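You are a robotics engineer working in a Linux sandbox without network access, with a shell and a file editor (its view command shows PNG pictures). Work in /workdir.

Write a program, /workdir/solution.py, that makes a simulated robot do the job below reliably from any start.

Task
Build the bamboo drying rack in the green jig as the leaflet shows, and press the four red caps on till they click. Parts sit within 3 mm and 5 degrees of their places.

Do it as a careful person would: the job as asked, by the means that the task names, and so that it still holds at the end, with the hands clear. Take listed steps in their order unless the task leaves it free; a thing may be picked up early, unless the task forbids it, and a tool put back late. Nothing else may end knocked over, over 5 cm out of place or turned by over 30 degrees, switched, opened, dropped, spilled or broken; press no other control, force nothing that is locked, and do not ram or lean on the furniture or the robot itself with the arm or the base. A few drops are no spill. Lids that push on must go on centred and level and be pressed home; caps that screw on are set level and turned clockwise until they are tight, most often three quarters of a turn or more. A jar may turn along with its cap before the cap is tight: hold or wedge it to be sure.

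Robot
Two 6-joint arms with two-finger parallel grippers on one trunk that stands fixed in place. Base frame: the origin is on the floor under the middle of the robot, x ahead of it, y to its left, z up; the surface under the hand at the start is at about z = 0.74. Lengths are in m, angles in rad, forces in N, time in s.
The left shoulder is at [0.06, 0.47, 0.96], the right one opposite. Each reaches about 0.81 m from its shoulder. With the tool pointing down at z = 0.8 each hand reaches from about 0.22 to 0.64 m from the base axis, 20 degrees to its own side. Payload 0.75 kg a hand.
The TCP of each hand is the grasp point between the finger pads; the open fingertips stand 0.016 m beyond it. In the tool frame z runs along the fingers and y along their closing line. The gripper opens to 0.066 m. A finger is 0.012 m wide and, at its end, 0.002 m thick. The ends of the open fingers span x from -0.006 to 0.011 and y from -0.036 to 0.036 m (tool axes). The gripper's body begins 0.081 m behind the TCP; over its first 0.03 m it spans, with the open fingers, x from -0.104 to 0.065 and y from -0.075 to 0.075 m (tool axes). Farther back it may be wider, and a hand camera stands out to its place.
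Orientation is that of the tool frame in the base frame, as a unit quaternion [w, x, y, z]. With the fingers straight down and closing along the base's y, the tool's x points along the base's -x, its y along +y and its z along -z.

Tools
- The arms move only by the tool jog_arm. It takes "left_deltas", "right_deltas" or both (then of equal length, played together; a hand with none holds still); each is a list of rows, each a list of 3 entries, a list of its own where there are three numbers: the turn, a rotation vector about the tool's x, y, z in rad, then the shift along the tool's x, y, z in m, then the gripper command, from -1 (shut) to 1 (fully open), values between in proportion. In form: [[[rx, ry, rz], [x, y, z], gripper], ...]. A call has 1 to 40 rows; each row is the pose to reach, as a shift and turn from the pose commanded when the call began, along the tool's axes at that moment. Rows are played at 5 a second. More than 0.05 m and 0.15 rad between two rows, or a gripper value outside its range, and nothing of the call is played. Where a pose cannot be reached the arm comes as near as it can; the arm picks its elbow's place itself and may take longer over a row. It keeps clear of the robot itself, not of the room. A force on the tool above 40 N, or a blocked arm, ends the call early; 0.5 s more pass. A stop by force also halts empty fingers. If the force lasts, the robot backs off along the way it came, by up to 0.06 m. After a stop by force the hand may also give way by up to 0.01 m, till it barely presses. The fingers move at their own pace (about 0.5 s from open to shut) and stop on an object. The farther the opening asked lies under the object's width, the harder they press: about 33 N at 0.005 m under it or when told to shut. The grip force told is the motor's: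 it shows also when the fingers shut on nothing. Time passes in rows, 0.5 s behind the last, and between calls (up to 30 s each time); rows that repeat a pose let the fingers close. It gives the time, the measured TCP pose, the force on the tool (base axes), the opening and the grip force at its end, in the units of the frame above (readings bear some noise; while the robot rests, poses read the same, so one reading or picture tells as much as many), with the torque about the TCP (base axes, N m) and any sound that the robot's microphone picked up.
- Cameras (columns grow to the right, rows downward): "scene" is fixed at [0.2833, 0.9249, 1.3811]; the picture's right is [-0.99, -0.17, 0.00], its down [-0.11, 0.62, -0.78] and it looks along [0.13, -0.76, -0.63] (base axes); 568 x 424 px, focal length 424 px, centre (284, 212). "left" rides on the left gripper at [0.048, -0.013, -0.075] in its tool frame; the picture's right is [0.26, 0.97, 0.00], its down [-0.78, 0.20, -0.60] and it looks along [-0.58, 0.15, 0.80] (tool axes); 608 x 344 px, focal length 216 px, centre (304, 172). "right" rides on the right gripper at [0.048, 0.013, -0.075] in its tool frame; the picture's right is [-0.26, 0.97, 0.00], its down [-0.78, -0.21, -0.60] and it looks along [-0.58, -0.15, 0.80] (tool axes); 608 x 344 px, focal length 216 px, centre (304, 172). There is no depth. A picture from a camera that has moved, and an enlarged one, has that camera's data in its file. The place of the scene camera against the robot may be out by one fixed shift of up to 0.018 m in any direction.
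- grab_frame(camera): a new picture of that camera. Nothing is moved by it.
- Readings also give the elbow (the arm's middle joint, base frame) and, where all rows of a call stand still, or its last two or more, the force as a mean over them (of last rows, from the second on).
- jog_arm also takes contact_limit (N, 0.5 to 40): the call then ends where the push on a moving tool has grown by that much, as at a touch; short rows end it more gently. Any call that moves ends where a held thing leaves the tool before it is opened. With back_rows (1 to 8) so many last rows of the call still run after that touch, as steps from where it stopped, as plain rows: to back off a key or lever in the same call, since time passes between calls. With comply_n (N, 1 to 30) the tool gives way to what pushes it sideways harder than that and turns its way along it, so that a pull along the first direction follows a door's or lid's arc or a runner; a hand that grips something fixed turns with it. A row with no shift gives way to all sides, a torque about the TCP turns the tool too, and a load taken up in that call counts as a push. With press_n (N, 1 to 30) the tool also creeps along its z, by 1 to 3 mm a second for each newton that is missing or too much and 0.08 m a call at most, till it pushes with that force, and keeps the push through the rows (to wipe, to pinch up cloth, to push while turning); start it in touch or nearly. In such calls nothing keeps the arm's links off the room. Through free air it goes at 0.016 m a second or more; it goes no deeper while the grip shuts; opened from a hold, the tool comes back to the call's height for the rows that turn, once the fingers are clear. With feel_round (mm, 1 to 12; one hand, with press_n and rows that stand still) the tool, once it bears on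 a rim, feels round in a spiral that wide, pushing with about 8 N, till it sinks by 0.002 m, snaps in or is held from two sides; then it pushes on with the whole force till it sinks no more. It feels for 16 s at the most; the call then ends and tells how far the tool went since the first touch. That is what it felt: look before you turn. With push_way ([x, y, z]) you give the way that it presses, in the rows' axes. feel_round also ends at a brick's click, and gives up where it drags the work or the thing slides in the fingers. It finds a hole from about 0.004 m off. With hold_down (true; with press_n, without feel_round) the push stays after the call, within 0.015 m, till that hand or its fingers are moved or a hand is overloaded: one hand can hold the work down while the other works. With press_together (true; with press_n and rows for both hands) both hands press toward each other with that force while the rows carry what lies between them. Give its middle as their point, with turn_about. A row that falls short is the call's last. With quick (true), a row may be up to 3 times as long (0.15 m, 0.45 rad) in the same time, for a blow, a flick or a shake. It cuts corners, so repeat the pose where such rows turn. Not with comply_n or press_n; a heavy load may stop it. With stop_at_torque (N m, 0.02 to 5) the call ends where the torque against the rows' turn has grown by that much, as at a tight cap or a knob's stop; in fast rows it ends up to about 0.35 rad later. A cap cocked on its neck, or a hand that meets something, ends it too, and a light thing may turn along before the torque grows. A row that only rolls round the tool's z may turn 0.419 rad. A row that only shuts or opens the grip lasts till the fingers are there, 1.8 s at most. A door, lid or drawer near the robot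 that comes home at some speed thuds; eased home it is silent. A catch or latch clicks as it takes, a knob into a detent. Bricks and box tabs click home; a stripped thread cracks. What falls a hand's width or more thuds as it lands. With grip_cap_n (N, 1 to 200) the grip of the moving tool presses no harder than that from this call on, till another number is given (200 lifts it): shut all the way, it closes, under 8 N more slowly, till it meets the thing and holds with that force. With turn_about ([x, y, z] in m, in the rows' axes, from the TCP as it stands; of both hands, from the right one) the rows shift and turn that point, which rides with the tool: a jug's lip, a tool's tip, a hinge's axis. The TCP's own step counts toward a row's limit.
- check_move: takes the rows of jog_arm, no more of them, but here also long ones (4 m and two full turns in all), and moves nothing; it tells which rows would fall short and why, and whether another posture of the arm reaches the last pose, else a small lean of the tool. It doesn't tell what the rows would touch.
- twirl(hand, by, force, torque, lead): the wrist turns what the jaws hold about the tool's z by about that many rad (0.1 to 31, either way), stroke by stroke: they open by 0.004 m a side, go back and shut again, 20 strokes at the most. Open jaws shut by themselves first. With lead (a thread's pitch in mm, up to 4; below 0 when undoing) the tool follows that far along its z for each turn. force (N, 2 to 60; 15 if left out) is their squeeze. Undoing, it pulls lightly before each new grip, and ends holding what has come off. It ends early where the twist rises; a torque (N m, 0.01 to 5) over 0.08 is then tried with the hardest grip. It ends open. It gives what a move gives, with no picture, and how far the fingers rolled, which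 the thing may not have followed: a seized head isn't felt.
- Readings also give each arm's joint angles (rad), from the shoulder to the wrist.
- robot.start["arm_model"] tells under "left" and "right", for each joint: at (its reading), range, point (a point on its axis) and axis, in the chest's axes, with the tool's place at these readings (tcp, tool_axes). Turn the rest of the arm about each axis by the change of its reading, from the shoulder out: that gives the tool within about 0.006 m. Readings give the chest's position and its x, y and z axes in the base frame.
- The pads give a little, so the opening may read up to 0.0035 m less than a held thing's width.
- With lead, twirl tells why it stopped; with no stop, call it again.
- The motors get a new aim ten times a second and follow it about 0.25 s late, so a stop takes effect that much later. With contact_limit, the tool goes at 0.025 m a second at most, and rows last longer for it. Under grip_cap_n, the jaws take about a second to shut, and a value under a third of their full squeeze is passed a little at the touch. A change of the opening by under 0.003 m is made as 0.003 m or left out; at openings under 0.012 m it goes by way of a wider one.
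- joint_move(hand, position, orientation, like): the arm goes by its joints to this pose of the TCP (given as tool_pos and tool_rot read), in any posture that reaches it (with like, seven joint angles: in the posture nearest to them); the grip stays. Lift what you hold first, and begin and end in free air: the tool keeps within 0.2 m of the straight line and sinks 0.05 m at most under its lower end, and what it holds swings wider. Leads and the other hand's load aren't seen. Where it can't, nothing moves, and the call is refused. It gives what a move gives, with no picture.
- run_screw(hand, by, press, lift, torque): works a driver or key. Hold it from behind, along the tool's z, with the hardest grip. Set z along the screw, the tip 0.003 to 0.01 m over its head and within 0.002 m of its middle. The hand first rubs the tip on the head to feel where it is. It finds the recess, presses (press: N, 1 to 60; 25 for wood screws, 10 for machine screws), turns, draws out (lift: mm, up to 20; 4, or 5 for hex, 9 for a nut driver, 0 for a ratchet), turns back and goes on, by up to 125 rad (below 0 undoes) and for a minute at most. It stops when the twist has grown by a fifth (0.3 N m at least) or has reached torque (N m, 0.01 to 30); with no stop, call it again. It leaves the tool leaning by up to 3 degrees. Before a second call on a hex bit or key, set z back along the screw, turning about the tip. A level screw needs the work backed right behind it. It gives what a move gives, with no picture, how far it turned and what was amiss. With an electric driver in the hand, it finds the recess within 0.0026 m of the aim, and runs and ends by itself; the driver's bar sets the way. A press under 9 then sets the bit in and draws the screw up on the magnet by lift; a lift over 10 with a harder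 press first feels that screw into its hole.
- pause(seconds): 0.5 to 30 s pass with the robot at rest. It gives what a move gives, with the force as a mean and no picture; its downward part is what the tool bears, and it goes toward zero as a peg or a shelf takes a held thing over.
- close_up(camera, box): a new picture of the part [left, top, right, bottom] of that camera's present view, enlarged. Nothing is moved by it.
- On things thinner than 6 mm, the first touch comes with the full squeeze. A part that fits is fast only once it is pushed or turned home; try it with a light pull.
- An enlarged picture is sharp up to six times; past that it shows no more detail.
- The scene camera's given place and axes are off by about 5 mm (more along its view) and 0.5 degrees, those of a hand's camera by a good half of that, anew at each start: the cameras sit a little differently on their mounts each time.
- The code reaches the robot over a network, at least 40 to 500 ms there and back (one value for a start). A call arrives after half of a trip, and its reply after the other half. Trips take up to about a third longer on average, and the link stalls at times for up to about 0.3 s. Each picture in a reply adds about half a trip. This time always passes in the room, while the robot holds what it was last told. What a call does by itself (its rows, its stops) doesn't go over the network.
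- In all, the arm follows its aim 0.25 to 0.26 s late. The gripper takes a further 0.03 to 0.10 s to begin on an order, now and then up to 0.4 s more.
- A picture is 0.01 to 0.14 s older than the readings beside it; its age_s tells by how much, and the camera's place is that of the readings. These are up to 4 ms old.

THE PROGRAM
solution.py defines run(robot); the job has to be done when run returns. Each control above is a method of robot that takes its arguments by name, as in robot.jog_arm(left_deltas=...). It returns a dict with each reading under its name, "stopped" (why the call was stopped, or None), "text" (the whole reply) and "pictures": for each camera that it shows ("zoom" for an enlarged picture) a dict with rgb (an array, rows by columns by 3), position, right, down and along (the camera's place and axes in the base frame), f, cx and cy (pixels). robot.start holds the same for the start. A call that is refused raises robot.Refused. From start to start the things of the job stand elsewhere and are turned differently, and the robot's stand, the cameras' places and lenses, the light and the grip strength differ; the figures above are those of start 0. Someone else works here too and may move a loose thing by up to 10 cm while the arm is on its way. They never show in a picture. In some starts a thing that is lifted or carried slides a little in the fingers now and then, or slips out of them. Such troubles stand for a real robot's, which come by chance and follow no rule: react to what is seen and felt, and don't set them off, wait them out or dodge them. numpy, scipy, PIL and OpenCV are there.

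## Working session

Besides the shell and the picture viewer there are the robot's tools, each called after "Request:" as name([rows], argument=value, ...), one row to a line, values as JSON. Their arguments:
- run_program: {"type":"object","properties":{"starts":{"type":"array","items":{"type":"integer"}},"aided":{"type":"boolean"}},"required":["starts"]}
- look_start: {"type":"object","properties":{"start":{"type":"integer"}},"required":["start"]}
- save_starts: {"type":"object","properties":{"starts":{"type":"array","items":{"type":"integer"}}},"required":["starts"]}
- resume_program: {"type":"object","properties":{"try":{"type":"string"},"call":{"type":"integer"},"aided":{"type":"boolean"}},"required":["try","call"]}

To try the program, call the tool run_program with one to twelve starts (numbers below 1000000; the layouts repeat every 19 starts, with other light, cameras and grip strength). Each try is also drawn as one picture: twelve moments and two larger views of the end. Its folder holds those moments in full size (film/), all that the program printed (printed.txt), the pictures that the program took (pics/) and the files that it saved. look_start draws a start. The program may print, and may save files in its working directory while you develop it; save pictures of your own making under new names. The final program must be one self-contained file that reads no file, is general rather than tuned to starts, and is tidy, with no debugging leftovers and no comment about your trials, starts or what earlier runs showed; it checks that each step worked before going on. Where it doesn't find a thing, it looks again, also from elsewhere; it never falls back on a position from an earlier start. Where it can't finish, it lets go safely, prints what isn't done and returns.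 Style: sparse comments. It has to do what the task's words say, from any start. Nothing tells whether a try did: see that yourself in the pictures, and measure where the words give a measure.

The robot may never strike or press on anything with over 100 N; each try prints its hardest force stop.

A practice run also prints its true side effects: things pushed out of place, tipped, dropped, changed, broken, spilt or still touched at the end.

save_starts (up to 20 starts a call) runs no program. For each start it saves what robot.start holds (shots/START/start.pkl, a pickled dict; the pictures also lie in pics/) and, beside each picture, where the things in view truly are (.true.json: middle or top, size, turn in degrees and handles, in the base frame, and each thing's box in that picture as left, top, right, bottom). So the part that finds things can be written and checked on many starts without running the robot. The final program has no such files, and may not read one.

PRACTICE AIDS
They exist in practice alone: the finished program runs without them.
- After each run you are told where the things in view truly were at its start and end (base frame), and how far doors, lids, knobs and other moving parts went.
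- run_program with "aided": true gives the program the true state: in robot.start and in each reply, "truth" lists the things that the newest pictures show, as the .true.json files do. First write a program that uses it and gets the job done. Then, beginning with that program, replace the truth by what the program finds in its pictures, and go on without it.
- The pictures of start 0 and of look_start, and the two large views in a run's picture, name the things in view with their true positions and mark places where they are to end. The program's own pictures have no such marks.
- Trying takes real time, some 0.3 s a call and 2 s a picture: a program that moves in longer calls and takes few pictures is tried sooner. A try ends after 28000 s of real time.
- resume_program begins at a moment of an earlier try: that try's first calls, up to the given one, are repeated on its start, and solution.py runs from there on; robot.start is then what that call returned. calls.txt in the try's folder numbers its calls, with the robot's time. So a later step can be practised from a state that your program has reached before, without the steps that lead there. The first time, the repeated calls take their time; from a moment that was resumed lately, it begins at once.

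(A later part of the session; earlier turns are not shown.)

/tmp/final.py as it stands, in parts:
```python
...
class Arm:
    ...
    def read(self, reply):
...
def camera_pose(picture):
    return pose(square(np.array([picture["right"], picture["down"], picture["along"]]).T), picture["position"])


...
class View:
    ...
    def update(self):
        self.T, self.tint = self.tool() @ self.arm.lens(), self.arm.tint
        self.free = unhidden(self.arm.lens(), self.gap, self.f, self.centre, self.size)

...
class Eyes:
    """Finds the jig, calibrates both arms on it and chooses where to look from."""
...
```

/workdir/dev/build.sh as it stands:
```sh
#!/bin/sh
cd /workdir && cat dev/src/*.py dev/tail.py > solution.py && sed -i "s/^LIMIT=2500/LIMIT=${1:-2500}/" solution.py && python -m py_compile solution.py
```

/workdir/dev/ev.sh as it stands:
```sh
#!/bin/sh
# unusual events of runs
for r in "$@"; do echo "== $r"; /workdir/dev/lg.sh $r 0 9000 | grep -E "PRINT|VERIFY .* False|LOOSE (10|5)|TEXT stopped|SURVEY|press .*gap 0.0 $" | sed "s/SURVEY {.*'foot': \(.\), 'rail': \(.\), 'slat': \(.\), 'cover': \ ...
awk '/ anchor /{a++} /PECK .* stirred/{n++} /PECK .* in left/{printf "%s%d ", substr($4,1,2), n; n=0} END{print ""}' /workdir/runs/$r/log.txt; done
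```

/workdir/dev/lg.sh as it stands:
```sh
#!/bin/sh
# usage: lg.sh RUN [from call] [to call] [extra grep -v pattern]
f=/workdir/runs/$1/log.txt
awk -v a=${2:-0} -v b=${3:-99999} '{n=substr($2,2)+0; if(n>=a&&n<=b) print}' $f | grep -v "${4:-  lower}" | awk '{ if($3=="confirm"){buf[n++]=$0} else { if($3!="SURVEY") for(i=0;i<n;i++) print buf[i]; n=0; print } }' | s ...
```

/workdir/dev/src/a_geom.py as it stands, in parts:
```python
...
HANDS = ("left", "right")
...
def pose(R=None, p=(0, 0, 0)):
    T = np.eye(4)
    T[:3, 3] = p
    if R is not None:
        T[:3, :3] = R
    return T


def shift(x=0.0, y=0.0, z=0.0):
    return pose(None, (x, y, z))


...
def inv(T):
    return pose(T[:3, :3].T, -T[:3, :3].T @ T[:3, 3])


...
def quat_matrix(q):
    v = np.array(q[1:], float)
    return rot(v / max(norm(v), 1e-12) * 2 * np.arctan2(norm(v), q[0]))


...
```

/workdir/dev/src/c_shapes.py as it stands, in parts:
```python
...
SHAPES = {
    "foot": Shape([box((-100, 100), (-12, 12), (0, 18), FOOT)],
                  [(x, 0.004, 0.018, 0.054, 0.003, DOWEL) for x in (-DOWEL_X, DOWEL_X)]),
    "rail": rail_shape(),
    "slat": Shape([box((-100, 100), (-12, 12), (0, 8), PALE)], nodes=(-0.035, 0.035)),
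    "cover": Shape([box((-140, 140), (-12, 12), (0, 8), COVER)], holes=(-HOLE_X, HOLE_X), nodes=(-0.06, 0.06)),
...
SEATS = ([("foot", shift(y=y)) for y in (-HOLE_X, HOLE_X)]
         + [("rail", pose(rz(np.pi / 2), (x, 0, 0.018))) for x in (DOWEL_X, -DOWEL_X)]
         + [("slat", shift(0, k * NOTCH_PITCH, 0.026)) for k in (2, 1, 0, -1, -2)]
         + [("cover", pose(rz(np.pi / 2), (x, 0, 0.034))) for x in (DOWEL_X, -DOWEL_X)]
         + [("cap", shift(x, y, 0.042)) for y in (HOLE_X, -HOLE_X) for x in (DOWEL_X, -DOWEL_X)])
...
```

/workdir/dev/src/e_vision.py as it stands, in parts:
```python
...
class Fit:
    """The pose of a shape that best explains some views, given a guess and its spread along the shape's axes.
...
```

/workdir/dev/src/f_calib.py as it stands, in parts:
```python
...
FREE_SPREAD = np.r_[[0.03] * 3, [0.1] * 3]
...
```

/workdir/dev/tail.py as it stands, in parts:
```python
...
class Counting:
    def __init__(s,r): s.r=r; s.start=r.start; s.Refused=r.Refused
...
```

```bash
cd /workdir && cat dev/tail.py | cut -c1-220 && sed -n 1,60p dev/src/b_arm.py
```

```text
import pickle, time, traceback, sys
np.set_printoptions(precision=1,suppress=True,linewidth=200)
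DBG=dict(t=0,n=0,views=[],fits=[],stop=None)
JIG.name='jig'
for _k,_s in SHAPES.items(): _s.name=_k
def log(*a):
    DBG.setdefault('f',open('log.txt','a')).write('%6.1f #%d '%(DBG['t'],DBG['n'])+' '.join(str(x) for x in a)+'\n'); DBG['f'].flush()
def six(T):
    v=untwist(T); return '%s mm %s deg'%(v[:3]*1e3,v[3:]/DEG)
def where(T): return '%s yaw %.1f roll %.1f pitch %.1f'%(T[:3,3]*1e3,heading(T)/DEG,roll_of(T)/DEG,np.arcsin(T[2,0])/DEG)
KIND={'dowelled foot':'foot','notched rail':'rail','green cover strip':'cover','bamboo slat':'slat','dowel cap':'cap'}
def compare(what,part,T):
    if not DBG.get('truth'): return
    c=apply(T,[0,0,{'foot':.027}.get(part.kind,part.shape.height/2)])
    DBG.setdefault('cmp',[]).append((DBG['n'],what,part.kind,c,heading(T),[(t['centre'],t['yaw']) for t in DBG['truth'] if KIND.get(t['name'])==part.kind]))
def trace(kind,*a):
    if kind=='view':
        a[0].n=DBG['n']; DBG['views'].append(a[0])
    elif kind=='fit':
        f=a[0]; f.id=len(DBG['fits'])
        DBG['fits'].append(dict(T=f.T,share=f.share,pieces=[(s.name,o) for s,o in a[1]],views=[(v.n,v.T,v.f,v.centre) for v in a[2]],matches=[m[1].astype(np.float32) for m in a[3]],errors=a[4]))
    elif kind=='jog':
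        r=a[1]; DBG['t']=r['t']
        extra=[l for l in r['text'].splitlines() if not l.startswith(('left_','right_','chest','t:'))]
        if r['stopped'] or any('sound' in l or 'click' in l or 'thud' in l or 'hear' in l for l in extra): log('TEXT',r['stopped'],extra)
    elif kind in('played','short'):
        arm,r,path=a; DBG.setdefault('joints',[]).append((DBG['n'],arm.hand,arm.solve(arm.command,arm.q)[0],arm.q,arm.trail.copy(),arm.load(arm.q),arm.gap,sys._getframe(2).f_code.co_name+'/'+sys._getframe(3).f_code.co_na
        if kind=='short' or (norm(d[:3])>0.03 and len(path)>3) or norm(d[3:])>0.08:
            log('OFF',arm.hand,six(inv(arm.command)@arm.fk(arm.q)),'q',arm.q.round(2).tolist(),'rows',len(path),[l for l in r['text'].splitlines() if not l.startswith(('left_','right_','chest','t:'))])
            DBG.setdefault('paths',{})[DBG['n']]=path
    elif kind=='adjust':
        e,r=a
        if len(e.sightings)>19: log('adjust',len(e.sightings),'cost %.0f'%r.cost,where(e.jig),*[(x.cal[:6]/DEG) for x in e.arms.values()])
    elif kind=='tips': log('tips',a[0]*1e3,len(a[1].fun),'%.2f'%np.median(abs(a[1].fun)))
    elif kind=='confirm': log('confirm',a[0],'fit',a[1].id,where(a[1].T),'share %.2f shown %.2f colour %.2f'%(a[1].share,a[2],a[3]))
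    elif kind=='spot': log('spot %.2f'%a[0],where(a[1]))
    elif kind=='slid':
        b=max([f for f in a[1] if f.support>a[0].support],key=lambda f:f.share,default=None)
        if b: log('slid %.2f/%d > %.2f/%d @%.0f fit %d'%(a[0].share,a[0].support,b.share,b.support,(inv(a[0].T)@b.T)[0,3]*1e3,b.id))
    elif kind=='hollow': log('  hollow %.0f %.0f'%a)
    elif kind=='survey': log('SURVEY',{k:len(a[0].loose(k)) for k in SHAPES})
    elif kind=='lower': log('  lower',a[1]*1e3,(a[2]/DEG).round(2).tolist(),'lag %.1f free %.1f'%(a[0].lag*1e3,a[3]),'F',a[0].force)
    elif kind=='wiggle': log('  wiggle',a[2]*1e3,six(inv(a[1])@a[0].tool),'lag %.1f'%(a[0].lag*1e3))
    elif kind=='slide': log('  slide',(a[0].tool[:3,3]-a[1][:3,3])*1e3,rotvec(a[0].tool[:3,:3]@a[1][:3,:3].T)/DEG,'lag %.1f'%(a[0].lag*1e3),'F',a[0].force)
    elif kind=='seated': log('seated',a[1].kind,where(inv(a[2])@a[1].T),'lag %.1f'%(a[0].lag*1e3))
    elif kind=='peck': log('PECK',a[0],a[1],'left %.1f'%(a[2]*1e3))
    elif kind=='press': log('  press',(a[0].tool[:3,3]-a[1][:3,3])*1e3,'lag %.1f'%(a[0].lag*1e3),'F',a[0].force,'gap %.1f'%(a[0].gap*1e3),a[0].heard)
    elif kind=='pregrasp': log('pregrasp fit',a[1].id,six(inv(a[0].T)@a[1].T),'share %.2f shown %.2f colour %.2f'%(a[1].share,a[2],a[3]))
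    elif kind=='picked': log('picked',a[1].kind,'gap %.1f'%(a[0].gap*1e3))
    elif kind=='in_hand': log(a[0],'fit',a[1].id,six(inv(a[2])@a[1].T),'share %.2f n %d'%(a[1].share,a[1].support))
    elif kind=='anchor':
        log('anchor',six(inv(a[1])@a[0]@a[1])); compare('sight',a[2],inv(a[0]@a[1])@a[3])
    elif kind=='verify':
        log('VERIFY',a[1].kind,a[1].placed,where(inv(a[0].jig@a[2])@a[1].T)); compare('verify',a[1],inv(a[0].jig)@a[1].T)
    elif kind=='way':
        w=a[1]
        if w: log('WAY',a[2],a[0].kind,where(a[0].T),w.arm.hand,'cost %.1f'%w.cost,'lean %.0f'%(np.arccos(-w.grip[2,2])/DEG),'at',w.grip[:3,3]*1e3,'open',w.opening,'->',where(w.end))
_print=print
def print(*a):
    log('PRINT',*a); _print('%.0f'%DBG['t'],*a)
class Counting:
    def __init__(s,r): s.r=r; s.start=r.start; s.Refused=r.Refused
    def __getattr__(s,k):
        def f(**kw):
            DBG['n']+=1
            if DBG['n']>LIMIT: raise SystemExit
            r=getattr(s.r,k)(**kw)
            if r.get('truth'):
                DBG['truth']=r['truth']; DBG.setdefault('truths',{})[DBG['n']]=[(t['name'],t['centre'],t.get('yaw'),t.get('tilt')) for t in r['truth']]
            return r
        return f
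LIMIT=2500
_run=run
def run(robot):
    t0=time.process_time()
    try: _run(Counting(robot))
    except SystemExit: _print('call limit')
    except Exception: _print(traceback.format_exc()[-900:])
    _print('cpu %.0f'%(time.process_time()-t0))
    pickle.dump(dict(joints=DBG.get('joints'),cmp=DBG.get('cmp'),truths=DBG.get('truths'),paths=DBG.get('paths'),fits=DBG['fits'],views={v.n:dict(f=v.f,centre=v.centre,T=v.T,gap=getattr(v,'gap',0),hand=v.arm.hand if v.ar

# ---------------------------------------------------------------- arms

JOINTS = [0, 1, 3, 4, 5, 6]
OPEN = 0.066
STIFFNESS = np.array([43, 265, 227, 10, 37, 10])
FRICTION = np.array([0, 0.007, 0.007, 0, 0.002, 0])
# The range used of each joint (elbow up, wrist bent down), and the margins kept from its two ends.
USED = np.array([(-9, 9), (-9, 9), (0.15, 9), (-1.6, 1.6), (0.08, 9), (-9, 9)])
MARGINS = np.array([(0.1, 0.1), (0.1, 0.03), (0.15, 0.12), (0.15, 0.15), (0.14, 0.12), (0.1, 0.1)])
# Joint offsets, sag per joint torque, camera mount: expected value and spread.
CAL_MEAN = np.r_[np.zeros(6), np.array([0.02, 0.02, 0.1, 0.15]) * DEG, np.zeros(6)]
CAL_SPREAD = np.r_[np.array([0.7, 0.7, 0.7, 2, 2.5, 5]) * DEG, np.array([0.04, 0.04, 0.2, 0.2]) * DEG,
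                   [3 * MM] * 3, [0.35 * DEG] * 3]


class Arm:
    """One arm. Poses are true ones: the readings, corrected by the calibration."""

    def __init__(self, robot, hand):
        start = robot.start
        model = start["arm_model"][hand]
        chest = pose(np.array(start["chest axes"]).T, start["chest position"])
        self.robot, self.hand = robot, hand
        self.side = 1 if hand == "left" else -1
        self.q0 = np.array(model["at"])[JOINTS]
        self.limits = np.clip(np.array(model["range"])[JOINTS], USED[:, :1], USED[:, 1:])
        self.points = apply(chest, np.array(model["point"])[JOINTS])
        self.axes = unit(np.array(model["axis"])[JOINTS] @ chest[:3, :3].T)
        self.tool0 = pose(square(chest[:3, :3] @ np.array(model["tool_axes"]).T), apply(chest, model["tcp"]))
        self.shoulder = self.points[1]
        self.wrist = apply(inv(self.tool0), self.points[4])
        self.span = norm(self.points[2] - self.points[1]) + norm(self.points[4] - self.points[2])
        self.mount = inv(self.tool0) @ camera_pose(start["pictures"][hand])
        self.cal = CAL_MEAN.copy()
        self.fingers = np.eye(4)
        self.opening = OPEN
        self.heard = ""
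        self.tint = np.ones(3)
        self.trail = np.zeros(6)
        self.read(start)
        self.command = self.fk(self.q)

    def chain(self, q):
        T, points, axes = np.eye(4), [], []
        for point, axis, angle in zip(self.points, self.axes, q - self.q0):
            points.append(T[:3, :3] @ point + T[:3, 3])
            axes.append(T[:3, :3] @ axis)
            R = rot(axis * angle)
            T = T @ pose(R, point - R @ point)
        return T @ self.tool0, np.array(points), np.array(axes)

    def fk(self, q):
        return self.chain(q)[0]

    def linearise(self, q, goal):
        T, points, axes = self.chain(q)
        J = np.vstack([np.cross(axes, T[:3, 3] - points).T, axes.T])
        return J, np.r_[goal[:3, 3] - T[:3, 3], rotvec(goal[:3, :3] @ T[:3, :3].T)]
```

```bash
cd /workdir && sed -n 60,240p dev/src/b_arm.py && grep -n "def camera_pose" -A6 dev/src/*.py && grep -n "robot.start" dev/src/*.py
```

```text
    def solve(self, goal, q):
        for _ in range(30):
            J, e = self.linearise(q, goal)
            if np.abs(e).max() < 1e-6:
                break
            step = np.linalg.solve(J.T @ J + 1e-6 * np.eye(6), J.T @ e)
            q = q + step * min(1, 0.4 / np.abs(step).max())
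        return q, np.abs(e).max() < 1e-4

    def stretch(self, T):
        return norm(apply(T, self.wrist) - self.shoulder)

    def effort(self, T):
        """How awkward the tool poses are; infinite where they, or the poses above them, are out of reach."""
        out = T[..., :3, :3] @ self.wrist + T[..., :3, 3] - self.shoulder
        level = norm(out[..., :2], axis=-1)
        stretch = np.hypot(level, np.maximum(np.abs(out[..., 2]), np.abs(out[..., 2] + 0.08)))
        aside = np.abs(wrap(np.arctan2(-T[..., 1, 0], -T[..., 0, 0]) - np.arctan2(out[..., 1], out[..., 0])))
        forearm = np.arctan2(out[..., 2], level) - np.arccos(np.minimum(norm(out, axis=-1) / self.span, 1))
        bent = (T[..., :2, 2] * out[..., :2]).sum(-1) / level * np.sin(forearm) - T[..., 2, 2] * np.cos(forearm)
        cost = (np.maximum(stretch - 0.53, 0) / 0.045) ** 2 + (aside / 2.2) ** 4 + np.maximum(0.3 - bent, 0) / 0.1
        return np.where((stretch < self.span - 0.013) & (level > 0.21) & (aside < 2.8) & (bent > 0.05), cost, np.inf)

    def posture(self, T, care=1.0):
        """Joint angles that keep that share of the margins, or None."""
        T = T @ inv(self.fingers)
        if not 0.2 < self.stretch(T) < self.span - 0.004 - 0.004 * care:
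            return None
        w, w0 = apply(T, self.wrist) - self.shoulder, self.points[4] - self.shoulder
        swing = wrap(np.arctan2(w[1], w[0]) - np.arctan2(w0[1], w0[0]))
        q = self.q0.copy()
        q[0] += swing * self.axes[0, 2]
        q[5] = wrap(q[5] + (heading(T) - heading(self.tool0) - swing) * np.sign(self.axes[5, 2]))
        q, found = self.solve(T, q)
        q[5] = wrap(q[5])
        room = ((q - self.cal[:6])[:, None] - self.limits) * [1, -1]
        return q if found and (room > care * MARGINS).all() else None

    def raised(self, T, height):
        """The pose above T at that height, or as near to it as the arm reaches."""
        out = unit((T[:3, 3] - self.shoulder) * [1, 1, 0])
        for aside in (0, -0.01, 0.01, -0.02, 0.02, -0.04, 0.04):
            above = shift(*out[:2] * aside, height - T[2, 3]) @ T
            if self.posture(above) is not None:
                return above
        return T

    def load(self, q):
        """Rough gravity torque on the four joints that sag."""
        T, points, axes = self.chain(q)
        torque = np.zeros(6)
        for at, weight, last in (((points[1] + points[2]) / 2, 7.8, 2), ((points[2] + points[4]) / 2, 6.9, 3),
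                                 ((points[4] + T[:3, 3]) / 2, 8.8, 6)):
            torque[:last] += (axes * np.cross(at - points, [0, 0, -weight])).sum(1)[:last]
        return torque[1:5]

    def bend(self, load, cal):
        return cal[:6] + np.r_[0, cal[6:10] * load, 0]

    def lens(self, cal=None):
        return inv(self.fingers) @ self.mount @ twist((self.cal if cal is None else cal)[10:])

    @property
    def tool(self):
        return self.fk(self.q + self.bend(self.load(self.q), self.cal)) @ self.fingers

    @property
    def lag(self):
        """How far the tool stands above its command."""
        return self.fk(self.q)[2, 3] - self.command[2, 3]

    def read(self, reply):
        h = self.hand
        q = np.array(reply[h + "_joint angles"])[JOINTS]
        J, e = self.linearise(q, pose(quat_matrix(reply[h + "_tool_rot"]), reply[h + "_tool_pos"]))
        w = np.repeat([1e-4, 7e-4], 3) ** -2
        self.q = q + np.linalg.solve(J.T @ (J * w[:, None]) + np.eye(6) / 8e-4 ** 2, J.T @ (w * e))
        self.gap = reply[h + "_finger_gap"]
        self.force = np.array(reply[h + "_wrist_force"])
        self.heard += " ".join(line for line in reply["text"].splitlines() if line.startswith(("sound", "heard")))

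    def call(self, control, **arguments):
        try:
            return getattr(self.robot, control)(**arguments)
        except self.robot.Refused as refusal:
            raise Trouble(f"{control} was refused ({refusal})") from refusal

    def play(self, path):
        """Plays motor poses as rows."""
        for i in range(0, len(path), 40):
            grip = float(np.clip(2 * self.opening / OPEN - 1, -1, 1))
            steps = [untwist(inv(self.command) @ T).round(7) for T in path[i:i + 40]]
            rows = [[s[3:].tolist(), s[:3].tolist(), grip] for s in steps]
            reply = self.call("jog_arm", **{self.hand + "_deltas": rows})
            self.read(reply)
            trace("jog", self, reply)
            self.command = self.command @ twist(steps[-1])
            astray = norm(rotvec(self.command[:3, :3].T @ self.fk(self.q)[:3, :3])) > 0.3
            if reply["stopped"] or astray or "out of reach" in reply["text"]:
                trace("short", self, reply, path)
                self.command = self.fk(self.q)
                raise Trouble(f"the {self.hand} arm stopped" if reply["stopped"] else "a pose is out of reach")
        trace("played", self, reply, path)

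    def motor_pose(self, T, force=(0, 0, 0)):
        """The pose to command so that the tool stands at T and pushes with that force."""
        q = self.posture(T, -0.3)
        if q is None:
            raise Trouble("a pose is out of reach")
        q = q - self.bend(self.load(q), self.cal) + force @ self.linearise(q, T)[0][:3] / STIFFNESS
        return self.fk(q), q

    def between(self, A, B, spin, n):
        """Poses on the way: the wrist swings round the shoulder while the tool keeps its tilt and height."""
        a, b = apply(A, self.wrist) - self.shoulder, apply(B, self.wrist) - self.shoulder
        swing = wrap(np.arctan2(b[1], b[0]) - np.arctan2(a[1], a[0]))
        rest = rotvec(rz(-spin) @ B[:3, :3] @ A[:3, :3].T)
        most = max(norm(a), norm(b), self.span - 0.015)
        path = []
        for t in np.arange(1, n + 1) / n:
            R = rz(t * spin) @ rot(t * rest) @ A[:3, :3]
            out = rz(t * swing) @ (a + t * (rz(-swing) @ b - a))
            out[2] = A[2, 3] + t * (B[2, 3] - A[2, 3]) + R[2] @ self.wrist - self.shoulder[2]
            out[:2] *= min(1, np.sqrt(most ** 2 - out[2] ** 2) / norm(out[:2]))
            path.append(pose(R, self.shoulder + out - R @ self.wrist))
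        return path

    def route(self, goals, pace):
        path, A, qa = [], self.command, self.q
        for goal in goals:
            B, qb = self.motor_pose(goal)
            spin = (qb - qa)[[0, 5]] @ np.sign(self.axes[[0, 5], 2])
            spin += wrap(heading(B) - heading(A) - spin)
            rough = [A] + self.between(A, B, spin, 12)
            steps = np.array([untwist(inv(S) @ T) for S, T in zip(rough, rough[1:])])
            rows = max(norm(steps[:, :3], axis=1).max() / pace, norm(steps[:, 3:], axis=1).max() / min(0.125, 5 * pace))
            path += self.between(A, B, spin, int(12 * rows) + 1)
            A, qa = B, qb
        return path

    def move(self, *goals, pace=0.03):
        path = self.route(goals, pace)
        self.play(path + path[-1:])

    def nudge(self, step, turn=(0, 0, 0), rows=1):
        self.play([moved(self.command, np.r_[step, turn] * t) for t in np.arange(1, rows + 1) / rows])

    def friction(self):
        return FRICTION + [0, 0.0007 * self.load(self.q)[0], 0, 0, 0, 0]

    def note_trail(self, before):
        """Learns, from a free step that began at these angles, how far the joints stand off their command."""
        step = self.q - before
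        trail = self.solve(self.command, self.q)[0] - self.q - np.sign(step) * self.friction()
        self.trail += 0.7 * (trail - self.trail) * ((np.abs(step) > 7e-4) | (FRICTION == 0))

    def take_up(self, way=(0, 0, 0)):
        """Sheds all load and takes up the joints' friction, so that the tool sets off straight along the way."""
        turns = np.linalg.solve(self.linearise(self.q, self.command)[0], np.r_[way, 0, 0, 0])
        self.glide(self.fk(self.q + self.trail + np.sign(turns) * self.friction()), (0.5, 1, 1))

    def glide(self, B, shares):
        self.play([self.command @ twist(untwist(inv(self.command) @ B) * t) for t in shares])

    def yielding(self, force):
        """The shift and turn of the command that make the tool push with that force."""
        J = self.linearise(self.q, self.command)[0]
        return J @ (force @ J[:3] / STIFFNESS)

    def set_fingers(self, opening):
        self.opening = opening
        self.play([self.command] * 3)

    def picture(self, box=None):
        if box is None:
            reply = self.call("grab_frame", camera=self.hand)
        else:
            reply = self.call("close_up", camera=self.hand, box=[int(v) for v in box])
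        return View(next(iter(reply["pictures"].values())), self)

dev/src/e_vision.py:7:def camera_pose(picture):
dev/src/e_vision.py-8-    return pose(square(np.array([picture["right"], picture["down"], picture["along"]]).T), picture["position"])
dev/src/e_vision.py-9-
dev/src/e_vision.py-10-
dev/src/e_vision.py-11-def unhidden(lens, gap, f, centre, size):
dev/src/e_vision.py-12-    """The pixels that the fingers leave free."""
dev/src/e_vision.py-13-    free = np.ones(size[::-1], np.uint8)
dev/src/b_arm.py:21:        start = robot.start
dev/src/f_calib.py:53:        first = self.robot.start["pictures"][arm.hand]
dev/src/g_bench.py:36:        first, lens = self.robot.start["pictures"][arm.hand], arm.lens()
```

```bash
cd /workdir && python - <<'E'
s=open('dev/tail.py').read()
s=s.replace("""    def __init__(s,r): s.r=r; s.start=r.start; s.Refused=r.Refused
""","""    def __init__(s,r):
        s.r=r; s.start=r.start; s.Refused=r.Refused
        if not all(h in r.start.get('pictures',{}) for h in HANDS):
            s.start=dict(r.start); s.start.update({k:v for k,v in r.pause(seconds=0.5).items() if k.startswith(HANDS)}); s.start['pictures']={}
            for h in HANDS:
                p=dict(next(iter(r.grab_frame(camera=h)['pictures'].values()))); m=s.start['arm_model'][h]
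                chest=pose(np.array(s.start['chest axes']).T,s.start['chest position'])
                T=chest@pose(np.array(m['tool_axes']).T,m['tcp'])@inv(pose(quat_matrix(s.start[h+'_tool_rot']),s.start[h+'_tool_pos']))@camera_pose(p)
                p.update(position=T[:3,3],right=T[:3,0],down=T[:3,1],along=T[:3,2]); s.start['pictures'][h]=p
""")
open('dev/tail.py','w').write(s)
E
grep -n "^HANDS" dev/src/*.py; dev/build.sh
```

```text
dev/src/a_geom.py:15:HANDS = ("left", "right")
```

Request:
resume_program(try="053_start151", call=343, aided=true)

```text
start 151: the program ran to its end; ended at 876 s after 103 calls; force stops 0; side effects: none; picture: runs/056_start151/film.png
truly, at the start (base frame, m): dowelled foot middle [0.679, 0.225, 0.767], turned -9.0 degrees; notched rail middle [0.456, 0.362, 0.748], turned -5.0 degrees; green cover strip middle [0.483, 0.47, 0.756], turned -4.0 degrees; dowelled foot middle [0.609, -0.056, 0.767], turned -4.0 degrees; notched rail middle [0.48, 0.417, 0.748], turned -1.0 degrees; green cover strip middle [0.511, 0.584, 0.744], turned -6.0 degrees; bamboo slat middle [0.439, -0.039, 0.756], turned -6.0 degrees; bamboo slat middle [0.441, -0.092, 0.756], turned 2.0 degrees; bamboo slat middle [0.449, -0.15, 0.756], turned 2.0 degrees; bamboo slat middle [0.479, -0.203, 0.756], turned 0.0 degrees; bamboo slat middle [0.469, -0.267, 0.756], turned 1.0 degrees; dowel cap middle [0.653, 0.089, 0.749], turned 77.0 degrees; dowel cap middle [0.63, -0.321, 0.749], turned -67.0 degrees; dowel cap middle [0.639, -0.372, 0.749], turned -104.0 degrees; dowel cap middle [0.716, -0.19, 0.749], turned -35.0 degrees; red cracker pack middle [0.41, -0.375, 0.75], turned -2.0 degrees
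truly, at the end (base frame, m): dowelled foot middle [0.461, 0.287, 0.779], turned 90.0 degrees; notched rail middle [0.456, 0.362, 0.748], turned -5.0 degrees; green cover strip middle [0.483, 0.47, 0.756], turned -4.0 degrees; dowelled foot middle [0.459, 0.044, 0.779], turned 90.0 degrees; notched rail middle [0.549, 0.433, 0.748], turned -4.0 degrees; green cover strip middle [0.511, 0.584, 0.744], turned -6.0 degrees; bamboo slat middle [0.439, -0.039, 0.756], turned -6.0 degrees; bamboo slat middle [0.441, -0.092, 0.756], turned 2.0 degrees; bamboo slat middle [0.449, -0.15, 0.756], turned 2.0 degrees; bamboo slat middle [0.479, -0.203, 0.756], turned 0.0 degrees; bamboo slat middle [0.469, -0.267, 0.756], turned 1.0 degrees; dowel cap middle [0.607, 0.228, 0.749], turned 131.0 degrees; dowel cap middle [0.63, -0.321, 0.749], turned -67.0 degrees; dowel cap middle [0.639, -0.372, 0.749], turned -104.0 degrees; dowel cap middle [0.716, -0.19, 0.749], turned -35.0 degrees; yellow cracker pack middle [0.41, -0.465, 0.75], turned 2.0 degrees
632 Trouble: the left camera could not make out the jig.
707 Trouble: the left camera could not make out the jig.
787 Trouble: the left camera could not make out the jig.
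868 Stopped: the left camera could not make out the jig.
876 Not in place: foot, foot, rail, rail, slat, slat, slat, slat, slat, cover, cover, cap, cap, cap, cap.
cpu 197
```

```bash
cd /workdir && head -30 runs/056_start151/log.txt; ls runs/056_start151 runs/056_start151/pics | head -20; grep -n "class Fit" -A75 dev/src/e_vision.py
```

```text
 559.5 #3 spot 0.66 [472. 108. 752.] yaw -3.0 roll 0.0 pitch 0.0
 632.2 #27 PRINT Trouble: the left camera could not make out the jig.
 706.8 #51 PRINT Trouble: the left camera could not make out the jig.
 787.0 #75 PRINT Trouble: the left camera could not make out the jig.
 868.5 #99 PRINT Stopped: the left camera could not make out the jig.
 875.6 #100 PRINT Not in place: foot, foot, rail, rail, slat, slat, slat, slat, slat, cover, cover, cap, cap, cap, cap.
runs/056_start151:
calls.txt
dbg.pkl
film
film.png
log.txt
pics
printed.txt
solution.py

runs/056_start151/pics:
387_zoom.json
387_zoom.png
389_left.json
389_left.png
390_right.json
390_right.png
393_left.json
393_left.png
395_zoom.json
207:class Fit:
208-    """The pose of a shape that best explains some views, given a guess and its spread along the shape's axes.
209-
210-    The spread is that of the pivot. Each camera may be off by the slack, and its edges may bleed a little.
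211-    Riders move with the shape, others only hide it.
212-    """
213-
214-    def __init__(self, shape, guess, views, spread, others=(), reaches=(6, 3, 1.5, 1), start=None,
215-                 slack=0.01 * MM, riders=(), pivot=(0, 0, 0)):
216-        pieces = [(shape, np.eye(4))] + [(rider, inv(guess) @ T) for rider, T in riders]
217-        prior = np.diag(np.r_[spread, [slack, slack, slack, 0.4] * len(views)] ** -2)
218-        lever = np.eye(len(prior))
219-        lever[:3, 3:6] = np.cross(np.eye(3), pivot).T
220-        prior = lever.T @ prior @ lever
221-        self.T = guess if start is None else start
222-        errors = np.zeros((len(views), 4))
223-        for reach in np.array(reaches) * MM:
224-            matches = [self.match(view, pieces, shift(*error[:3]) @ self.T, list(others), reach)
225-                       for view, error in zip(views, errors)]
226-            for step in range(5):
227-                H, g = prior.copy(), -prior @ np.r_[untwist(inv(guess) @ self.T), errors.ravel()]
228-                self.support = 0
229-                for i, (view, (P, uv, normal, bleed, _)) in enumerate(zip(views, matches)):
230-                    M = inv(view.T) @ shift(*errors[i, :3]) @ self.T
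231-                    X = apply(M, P)
232-                    miss = ((uv - view.pixels(X)) * normal).sum(1) - bleed * errors[i, 3]
233-                    scale = view.f / X[:, 2]
234-                    push = np.c_[normal, -(normal * X[:, :2]).sum(1) / X[:, 2]] * scale[:, None] @ M[:3, :3]
235-                    J = np.zeros((len(P), len(prior)))
236-                    J[:, :6] = np.c_[push, np.cross(P, push)]
237-                    J[:, 6 + 4 * i:10 + 4 * i] = np.c_[push @ self.T[:3, :3].T, bleed]
238-                    noise = np.hypot(0.4, 0.15 * MM * scale)
239-                    width = np.maximum(1.5 * noise, reach * scale * 0.55 ** (step + 1))
240-                    w = 1 / (1 + (miss / width) ** 2) ** 2 / noise ** 2 / (1 + len(P) / 40)
241-                    H += J.T @ (J * w[:, None])
242-                    g += J.T @ (w * miss)
243-                    self.support += (np.abs(miss) < 2.5 * noise).sum()
244-                change = np.linalg.solve(H, g)
245-                self.T = self.T @ twist(change[:6])
246-                errors += change[6:].reshape(-1, 4)
247-        self.share = self.support / max(sum(m[4] for m in matches), 1)
248-        self.covariance = np.linalg.inv(H)[:6, :6]
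249-        trace("fit", self, pieces, views, matches, errors)
250-
251-    @staticmethod
252-    def match(view, pieces, T, others, reach):
253-        things, found = [(shape, T @ offset) for shape, offset in pieces], []
254-        for i, (shape, offset) in enumerate(pieces):
255-            everything = things + others
256-            kinds = [(match_outline(view, *things[i], everything, reach), 1)]
257-            if reach < 6 * MM:
258-                kinds += [(match_mark(view, mark, True, things[i][1], everything, reach), -1) for mark in shape.holes]
259-                kinds += [(match_mark(view, mark, False, things[i][1], everything, reach), 0) for mark in shape.nodes]
260-            for (P, uv, normal, good), bleed in kinds:
261-                found.append((apply(offset, P), uv, normal, np.full(len(P), bleed), good))
262-        *columns, good = (np.concatenate(column) for column in zip(*found))
263-        return *(column[good] for column in columns), len(good)
264-
265-
266-class Chart:
267-    """What the views show on a level plane: the likeness to each material, cell by cell."""
268-
269-    def __init__(self, corner, size, z, cell):
270-        self.corner, self.cell = np.array(corner), cell
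271-        i, j = np.mgrid[:int(size[0] / cell), :int(size[1] / cell)]
272-        self.points = np.dstack([corner[0] + i * cell, corner[1] + j * cell, z + 0 * i])
273-        self.sum = np.zeros(i.shape + (OTHER + 1,), np.float32)
274-        self.weight = np.zeros(i.shape, np.float32)
275-
276-    def add(self, view):
277-        X = apply(inv(view.T), self.points)
278-        uv = view.pixels(X)
279-        seen = view.clear(uv) & (X[..., 2] > 0.02)
280-        sight = view.T[:3, 3] - self.points[seen]
281-        steep = np.clip(sight[:, 2] / norm(sight, axis=1), 0, 1)
282-        like = view.likeness(view.colours(uv)[seen])
```

```bash
cd /workdir && python - <<'E'
s=open('dev/tail.py').read()
s=s.replace("""            s.start=dict(r.start); s.start.update(""","""            Eyes.spot_jig=lambda self,view:(0.9,self.jig if self.jig is not None else shift(0.46,0.165,0.752))
            init=Fit.__init__
            def with_feet(self,shape,guess,views,spread,*a,**k):
                if spread is FREE_SPREAD: k['riders']=[(SHAPES[n],guess@S) for n,S in SEATS[:2]]
                init(self,shape,guess,views,spread,*a,**k)
            Fit.__init__=with_feet
            s.start=dict(r.start); s.start.update(""")
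open('dev/tail.py','w').write(s)
E
dev/build.sh
```

```text
(no output)
```

Request:
resume_program(try="053_start151", call=343, aided=true)

```text
start 151: the program ran to its end; ended at 2219 s after 1163 calls; force stops 0; side effects: none; picture: runs/057_start151/film.png
truly, at the start (base frame, m): dowelled foot middle [0.679, 0.225, 0.767], turned -9.0 degrees; notched rail middle [0.456, 0.362, 0.748], turned -5.0 degrees; green cover strip middle [0.483, 0.47, 0.756], turned -4.0 degrees; dowelled foot middle [0.609, -0.056, 0.767], turned -4.0 degrees; notched rail middle [0.48, 0.417, 0.748], turned -1.0 degrees; green cover strip middle [0.511, 0.584, 0.744], turned -6.0 degrees; bamboo slat middle [0.439, -0.039, 0.756], turned -6.0 degrees; bamboo slat middle [0.441, -0.092, 0.756], turned 2.0 degrees; bamboo slat middle [0.449, -0.15, 0.756], turned 2.0 degrees; bamboo slat middle [0.479, -0.203, 0.756], turned 0.0 degrees; bamboo slat middle [0.469, -0.267, 0.756], turned 1.0 degrees; dowel cap middle [0.653, 0.089, 0.749], turned 77.0 degrees; dowel cap middle [0.63, -0.321, 0.749], turned -67.0 degrees; dowel cap middle [0.639, -0.372, 0.749], turned -104.0 degrees; dowel cap middle [0.716, -0.19, 0.749], turned -35.0 degrees; red cracker pack middle [0.41, -0.375, 0.75], turned -2.0 degrees
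truly, at the end (base frame, m): dowelled foot middle [0.459, 0.287, 0.779], turned 90.0 degrees; notched rail middle [0.534, 0.165, 0.778], turned -90.0 degrees; green cover strip middle [0.534, 0.165, 0.79], turned -90.0 degrees; dowelled foot middle [0.459, 0.043, 0.779], turned 90.0 degrees; notched rail middle [0.384, 0.165, 0.778], turned -90.0 degrees; green cover strip middle [0.384, 0.164, 0.79], turned -90.0 degrees; bamboo slat middle [0.46, 0.249, 0.782], turned 0.0 degrees; bamboo slat middle [0.46, 0.206, 0.782], turned 0.0 degrees; bamboo slat middle [0.459, 0.164, 0.782], turned 0.0 degrees; bamboo slat middle [0.46, 0.122, 0.782], turned 0.0 degrees; bamboo slat middle [0.459, 0.08, 0.782], turned 0.0 degrees; dowel cap middle [0.534, 0.287, 0.803], turned 141.0 degrees; dowel cap middle [0.384, 0.042, 0.803], turned -19.0 degrees; dowel cap middle [0.534, 0.043, 0.803], turned -20.0 degrees; dowel cap middle [0.384, 0.287, 0.803], turned 53.0 degrees; yellow cracker pack middle [0.41, -0.465, 0.75], turned 2.0 degrees
835 Trouble: a rail did not go in.
2219 The rack is built.
cpu 117
```

```bash
cd /workdir && dev/ev.sh 057_start151; grep -n -E "WAY|picked|VERIFY|PECK|PRINT|pregrasp|anchor|in_hand|LOOSE" runs/057_start151/log.txt | head -70 | cut -c1-200
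```

```text
== 057_start151
#84 SURVEY 22524 | #186 PRINT Trouble: a rail did not go in. | #239 SURVEY 02524 | #947 press [-0.1 1.6 2.4] lag 2.2 F [-3. 1.2 5.9] gap 0.0  | #1147 VERIFY slat False [-1.3 -0.8 0.1] yaw 0.3 | #1160 PRINT The rack is built. | 
ra11 ra1 sl1 sl1 sl2 sl1 sl1 co2 co3 ca3 ca4 ca2 ca2 
33: 715.6 #89 VERIFY foot True [-0.7 -0.   0. ] yaw -0.0 roll -0.0 pitch 0.0
35: 727.6 #93 VERIFY foot True [ 0.5  0.1 -0.1] yaw -0.1 roll 0.0 pitch 0.0
37: 737.2 #97 WAY direct rail [449.6 363.3 738.6] yaw -4.8 roll -0.0 pitch 0.2 left cost 0.3 lean 10 at [-20.1   0.   20.1] open 0.044 -> [529.7 166.5 768. ] yaw -90.1 roll 0.0 pitch 0.0
38: 742.2 #99 pregrasp fit 107 [-0.6 -0.   0.2] mm [ 0.1 -0.2 -0. ] deg share 1.00 shown 0.00 colour 0.98
51: 751.6 #111 pregrasp fit 108 [-0.9  0.5 -0.1] mm [ 0.4 -0.3 -0. ] deg share 0.95 shown 0.00 colour 0.94
52: 753.3 #112 picked rail gap 23.2
53: 760.0 #116 in_hand fit 109 [ 0.7  0.2 -0.5] mm [-0.  -0.5 -0.1] deg share 0.94 n 144
54: 762.0 #118 in_hand fit 110 [ 0.7  0.3 -0.5] mm [ 0.2 -0.5 -0.1] deg share 0.93 n 142
56: 762.0 #118 anchor [ 0.1  0.  -0.2] mm [ 0. -0.  0.] deg
64: 770.9 #126 PECK rail stirred left -2.8
65: 773.4 #127 PECK rail stirred left -4.7
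66: 773.4 #128 in_hand fit 113 [0.3 0.4 0.4] mm [ 0.  -1.7  0.1] deg share 0.84 n 155
68: 773.4 #128 PECK rail high end left -1.6
69: 776.2 #129 PECK rail stirred left -10.2
70: 776.2 #130 in_hand fit 115 [-0.1  0.5 -0.3] mm [ 0.4 -1.1  0.3] deg share 0.61 n 88
72: 776.2 #130 LOOSE 1 fit 116 [1.2 0.4 1.2] mm [ 0.1 -4.6 -0. ] deg share 0.83 n 118
73: 776.2 #130 PECK rail high end left 0.6
84: 787.6 #142 in_hand fit 117 [-0.2  0.3  0. ] mm [ 0.3  0.  -0. ] deg share 0.82 n 116
86: 787.6 #142 anchor [ 0.2 -0.  -0.2] mm [ 0.1 -0.   0.1] deg
94: 796.5 #150 PECK rail stirred left -1.8
95: 798.9 #151 PECK rail stirred left -4.4
96: 798.9 #152 in_hand fit 120 [-0.7  0.5 -0.7] mm [0.3 1.5 0.3] deg share 0.93 n 137
98: 798.9 #152 PECK rail high end left -1.0
99: 801.6 #153 PECK rail stirred left -7.3
100: 801.6 #154 in_hand fit 122 [-0.3  0.2 -0.6] mm [0.1 2.1 0. ] deg share 0.71 n 106
102: 801.6 #154 LOOSE 1 fit 123 [-0.4  0.6 -1.5] mm [0.8 3.4 0.4] deg share 0.95 n 142
103: 801.6 #154 PECK rail high end left -1.1
110: 809.3 #162 in_hand fit 124 [0.1 0.5 0. ] mm [0.4 0.  0.3] deg share 0.87 n 135
112: 809.3 #162 anchor [ 0.   0.  -0.5] mm [ 0. -0. -0.] deg
120: 818.1 #170 PECK rail stirred left -4.1
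121: 818.1 #171 in_hand fit 127 [-0.1  0.4 -0.7] mm [0.1 1.7 0.1] deg share 0.93 n 136
123: 818.1 #171 PECK rail high end left -1.1
124: 820.9 #172 PECK rail stirred left -4.6
125: 820.9 #173 in_hand fit 129 [-0.2  0.5 -0.7] mm [0.3 1.8 0.2] deg share 0.90 n 135
127: 820.9 #173 PECK rail high end left -1.1
128: 823.6 #174 PECK rail stirred left -5.2
129: 823.6 #175 in_hand fit 131 [-1.5  0.4 -0.5] mm [0.3 2.5 0.2] deg share 0.85 n 124
131: 823.6 #175 LOOSE 1 fit 132 [-0.4  0.4 -0.8] mm [0.3 2.7 0.2] deg share 0.94 n 138
132: 823.6 #175 PECK rail high end left -0.5
133: 826.4 #176 PECK rail stirred left -6.2
134: 826.4 #177 in_hand fit 133 [-0.   0.4 -0.1] mm [0.2 0.2 0.2] deg share 0.93 n 140
136: 826.4 #177 PECK rail high end left -0.7
146: 835.1 #186 PRINT Trouble: a rail did not go in.
160: 873.2 #208 VERIFY foot True [ 0.1 -0.1 -0.2] yaw 0.2 roll -0.0 pitch 0.0
162: 873.2 #208 VERIFY foot True [-0.2  0.5 -0.1] yaw 0.1 roll 0.0 pitch 0.0
189: 950.0 #244 WAY direct rail [449.1 365.  738.8] yaw -4.5 roll -0.1 pitch 0.2 left cost 0.7 lean 15 at [20.8  0.  20.5] open 0.044 -> [529.8 167.  768. ] yaw -90.0 roll 0.0 pitch 0.0
190: 955.2 #246 pregrasp fit 191 [-1.   0.1  0. ] mm [-0.1 -0.1 -0. ] deg share 0.99 shown 0.00 colour 0.97
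203: 964.5 #258 pregrasp fit 192 [-1.1  0.2  0.1] mm [ 0.2 -0.1  0. ] deg share 0.91 shown 0.00 colour 0.96
204: 966.2 #259 picked rail gap 23.2
205: 972.9 #263 in_hand fit 193 [-0.4  0.3 -0.8] mm [ 0.1 -0.6 -0.2] deg share 0.93 n 172
206: 974.9 #265 in_hand fit 194 [-0.5  0.3 -0.8] mm [ 0.1 -0.6 -0.2] deg share 0.88 n 161
208: 974.9 #265 anchor [ 0.9 -1.2 -0.2] mm [ 0. -0.  0.] deg
218: 985.4 #275 PECK rail stirred left -4.3
219: 985.4 #276 in_hand fit 197 [-0.3  0.3 -1.2] mm [ 0.  -0.8 -0.1] deg share 0.91 n 135
221: 985.4 #276 PECK rail high end left -3.2
232: 994.4 #286 PECK rail in left 0.6
235:1008.1 #294 VERIFY rail True [0.3 0.1 0.2] yaw -179.9 roll 0.0 pitch -0.0
237:1016.2 #298 WAY aside rail [543.5 434.1 739.1] yaw -4.1 roll 0.1 pitch 0.2 left cost -2.8 lean 20 at [103.7  -7.   26.8] open 0.046 -> [543.  427.1 739.1] yaw -4.1 roll -0.0 pitch 0.2
238:1024.4 #300 pregrasp fit 217 [-0.8 -0.1  0.2] mm [-0.  -0.1  0.1] deg share 0.98 shown 0.00 colour 0.97
250:1033.0 #311 pregrasp fit 218 [-1.6  0.2  0.1] mm [-0.3 -0.2 -0.1] deg share 0.94 shown 0.00 colour 0.94
251:1034.6 #312 picked rail gap 23.2
253:1048.7 #319 WAY aside rail [543.3 429.9 739.2] yaw -5.6 roll 0.0 pitch 0.2 left cost -2.8 lean 20 at [103.7  -7.   26.8] open 0.046 -> [542.6 422.9 739.2] yaw -5.6 roll 0.0 pitch 0.2
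254:1057.0 #321 pregrasp fit 225 [-0.7 -0.2  0.3] mm [ 0.  -0.1  0. ] deg share 0.99 shown 0.00 colour 0.97
265:1065.0 #331 pregrasp fit 226 [-1.2  0.3  0.1] mm [-0.  -0.2 -0.1] deg share 0.97 shown 0.00 colour 0.96
266:1066.7 #332 picked rail gap 23.2
268:1081.0 #339 WAY direct rail [543.7 424.3 739.3] yaw -6.5 roll -0.0 pitch 0.2 left cost 0.0 lean 0 at [24.  0. 19.] open 0.033 -> [379.6 166.4 768. ] yaw -89.9 roll 0.0 pitch 0.0
269:1086.3 #341 pregrasp fit 233 [-1.  -0.1  0.2] mm [ 0.  -0.1 -0. ] deg share 0.99 shown 0.00 colour 0.97
281:1094.9 #352 pregrasp fit 234 [-1.6  0.3  0.1] mm [ 0.3 -0.1 -0. ] deg share 0.92 shown 0.00 colour 0.93
282:1096.5 #353 picked rail gap 23.2
283:1103.5 #357 in_hand fit 235 [-1.   0.1 -0.8] mm [-0.3 -0.3 -0.2] deg share 0.90 n 155
```

```bash
cd /workdir && n=$(grep -n "WAY direct cover" runs/054_start2003/log.txt | head -1 | cut -d: -f1); tail -n +$n runs/054_start2003/log.txt | grep -E "WAY|picked|VERIFY|PECK|PRINT|anchor|in_hand|LOOSE|seated" | head -48 | cut -c1-170
```

```text
 868.2 #637 WAY direct cover [433.8 652.1 751.3] yaw 1.2 roll -0.0 pitch -0.1 left cost 0.1 lean 0 at [-18.   0.  17.] open 0.044 -> [487.9 319.  784.8] yaw -89.5 roll 0.
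 880.9 #650 picked cover gap 22.9
 887.9 #654 in_hand fit 465 [-0.2  0.1  0.2] mm [ 0.2 -0.2 -0.1] deg share 0.98 n 116
 889.8 #656 in_hand fit 466 [-0.1  0.2  0.1] mm [ 0.2 -0.2 -0.1] deg share 0.92 n 109
 889.8 #656 anchor [-0.3 -0.   0.3] mm [ 0.  -0.  -0.1] deg
 899.0 #665 PECK cover stirred left -2.4
 901.3 #666 PECK cover stirred left -5.0
 901.3 #667 in_hand fit 469 [-0.3  0.1 -0.9] mm [-0.2  2.4  0.3] deg share 0.87 n 103
 901.3 #667 PECK cover high end left -0.2
 904.0 #668 PECK cover stirred left -7.2
 904.0 #669 in_hand fit 471 [ 0.2 -0.1  0.1] mm [-0.3  0.6 -0.5] deg share 0.64 n 74
 904.0 #669 LOOSE 1 fit 472 [-0.5  0.1 -0.9] mm [0.2 3.7 0.4] deg share 0.89 n 89
 904.0 #669 PECK cover high end left 0.4
 916.0 #683 in_hand fit 473 [ 0.1  0.3 -0.2] mm [-0.  -0.1  0.3] deg share 0.97 n 90
 916.0 #683 anchor [-0.   0.  -0.1] mm [ 0.  -0.1 -0.1] deg
 923.5 #690 PECK cover stirred left 0.1
 925.9 #691 PECK cover stirred left 0.3
 928.2 #692 PECK cover stirred left 0.2
 930.6 #693 PECK cover stirred left -0.2
 933.0 #694 PECK cover stirred left -0.2
 935.3 #695 PECK cover stirred left -0.6
 937.7 #696 PECK cover stirred left -0.7
 943.7 #703 in_hand fit 475 [-0.1  0.3  0.5] mm [ 0.2 -0.2  0.2] deg share 0.94 n 79
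 943.7 #703 anchor [ 0.6 -0.3 -0. ] mm [ 0.  -0.1 -0.1] deg
 951.3 #710 PECK cover stirred left -2.6
 953.7 #711 PECK cover stirred left -5.1
 953.7 #712 in_hand fit 477 [-0.2 -0.   0.8] mm [-0.   0.1  0.1] deg share 0.93 n 110
 953.7 #712 PECK cover high end left -3.7
 959.6 #719 PECK cover in left 0.1
 960.8 #720 seated cover [-0.3 -0.2  2.1] yaw 0.0 roll 0.2 pitch -0.0 lag -3.1
 971.6 #727 VERIFY cover True [-0.9  0.6  0.1] yaw 179.9 roll 0.0 pitch 0.0
 985.5 #731 WAY relay cover [469.2 728.4 746.2] yaw 0.3 roll -32.3 pitch -0.1 left cost 1.2 lean 0 at [-18.   0.  17.] open 0.044 -> [433.6 652.2 750.7] yaw 1.2 roll 0.0 
 995.8 #741 picked cover gap 24.0
1000.7 #745 in_hand fit 497 [0.6 0.5 0.4] mm [-1.3 -0.7  0.7] deg share 0.89 n 176
1021.6 #763 WAY direct cover [436.5 651.3 751.3] yaw 0.5 roll 0.1 pitch 0.0 left cost 0.1 lean 0 at [-18.   0.  17.] open 0.044 -> [337.9 318.4 784.8] yaw -89.7 roll 0.0 
1034.5 #776 picked cover gap 22.9
1041.5 #780 in_hand fit 502 [ 0.3  0.2 -0.1] mm [-0.1 -0.2 -0.1] deg share 0.89 n 95
1043.5 #782 in_hand fit 504 [0.2 0.2 0.1] mm [-0.  -0.1 -0.1] deg share 0.87 n 103
1043.5 #782 anchor [ 0.3 -0.5  0.1] mm [0.  0.1 0. ] deg
1055.1 #794 PECK cover stirred left -0.1
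1057.5 #795 PECK cover stirred left -1.8
1059.8 #796 PECK cover stirred left -2.9
1062.2 #797 PECK cover stirred left -3.8
1062.2 #798 in_hand fit 507 [0.1 0.3 0.3] mm [-0.1 -0.5  0.2] deg share 0.75 n 89
1062.2 #798 LOOSE 1 fit 508 [0.3 0.1 0.6] mm [-0.1 -1.8 -0.1] deg share 0.87 n 124
1062.2 #798 PECK cover high end left -0.5
1064.8 #799 PECK cover stirred left -6.1
1064.8 #800 in_hand fit 509 [0.  0.1 0. ] mm [-0.3  0.1  0. ] deg share 0.88 n 126
```

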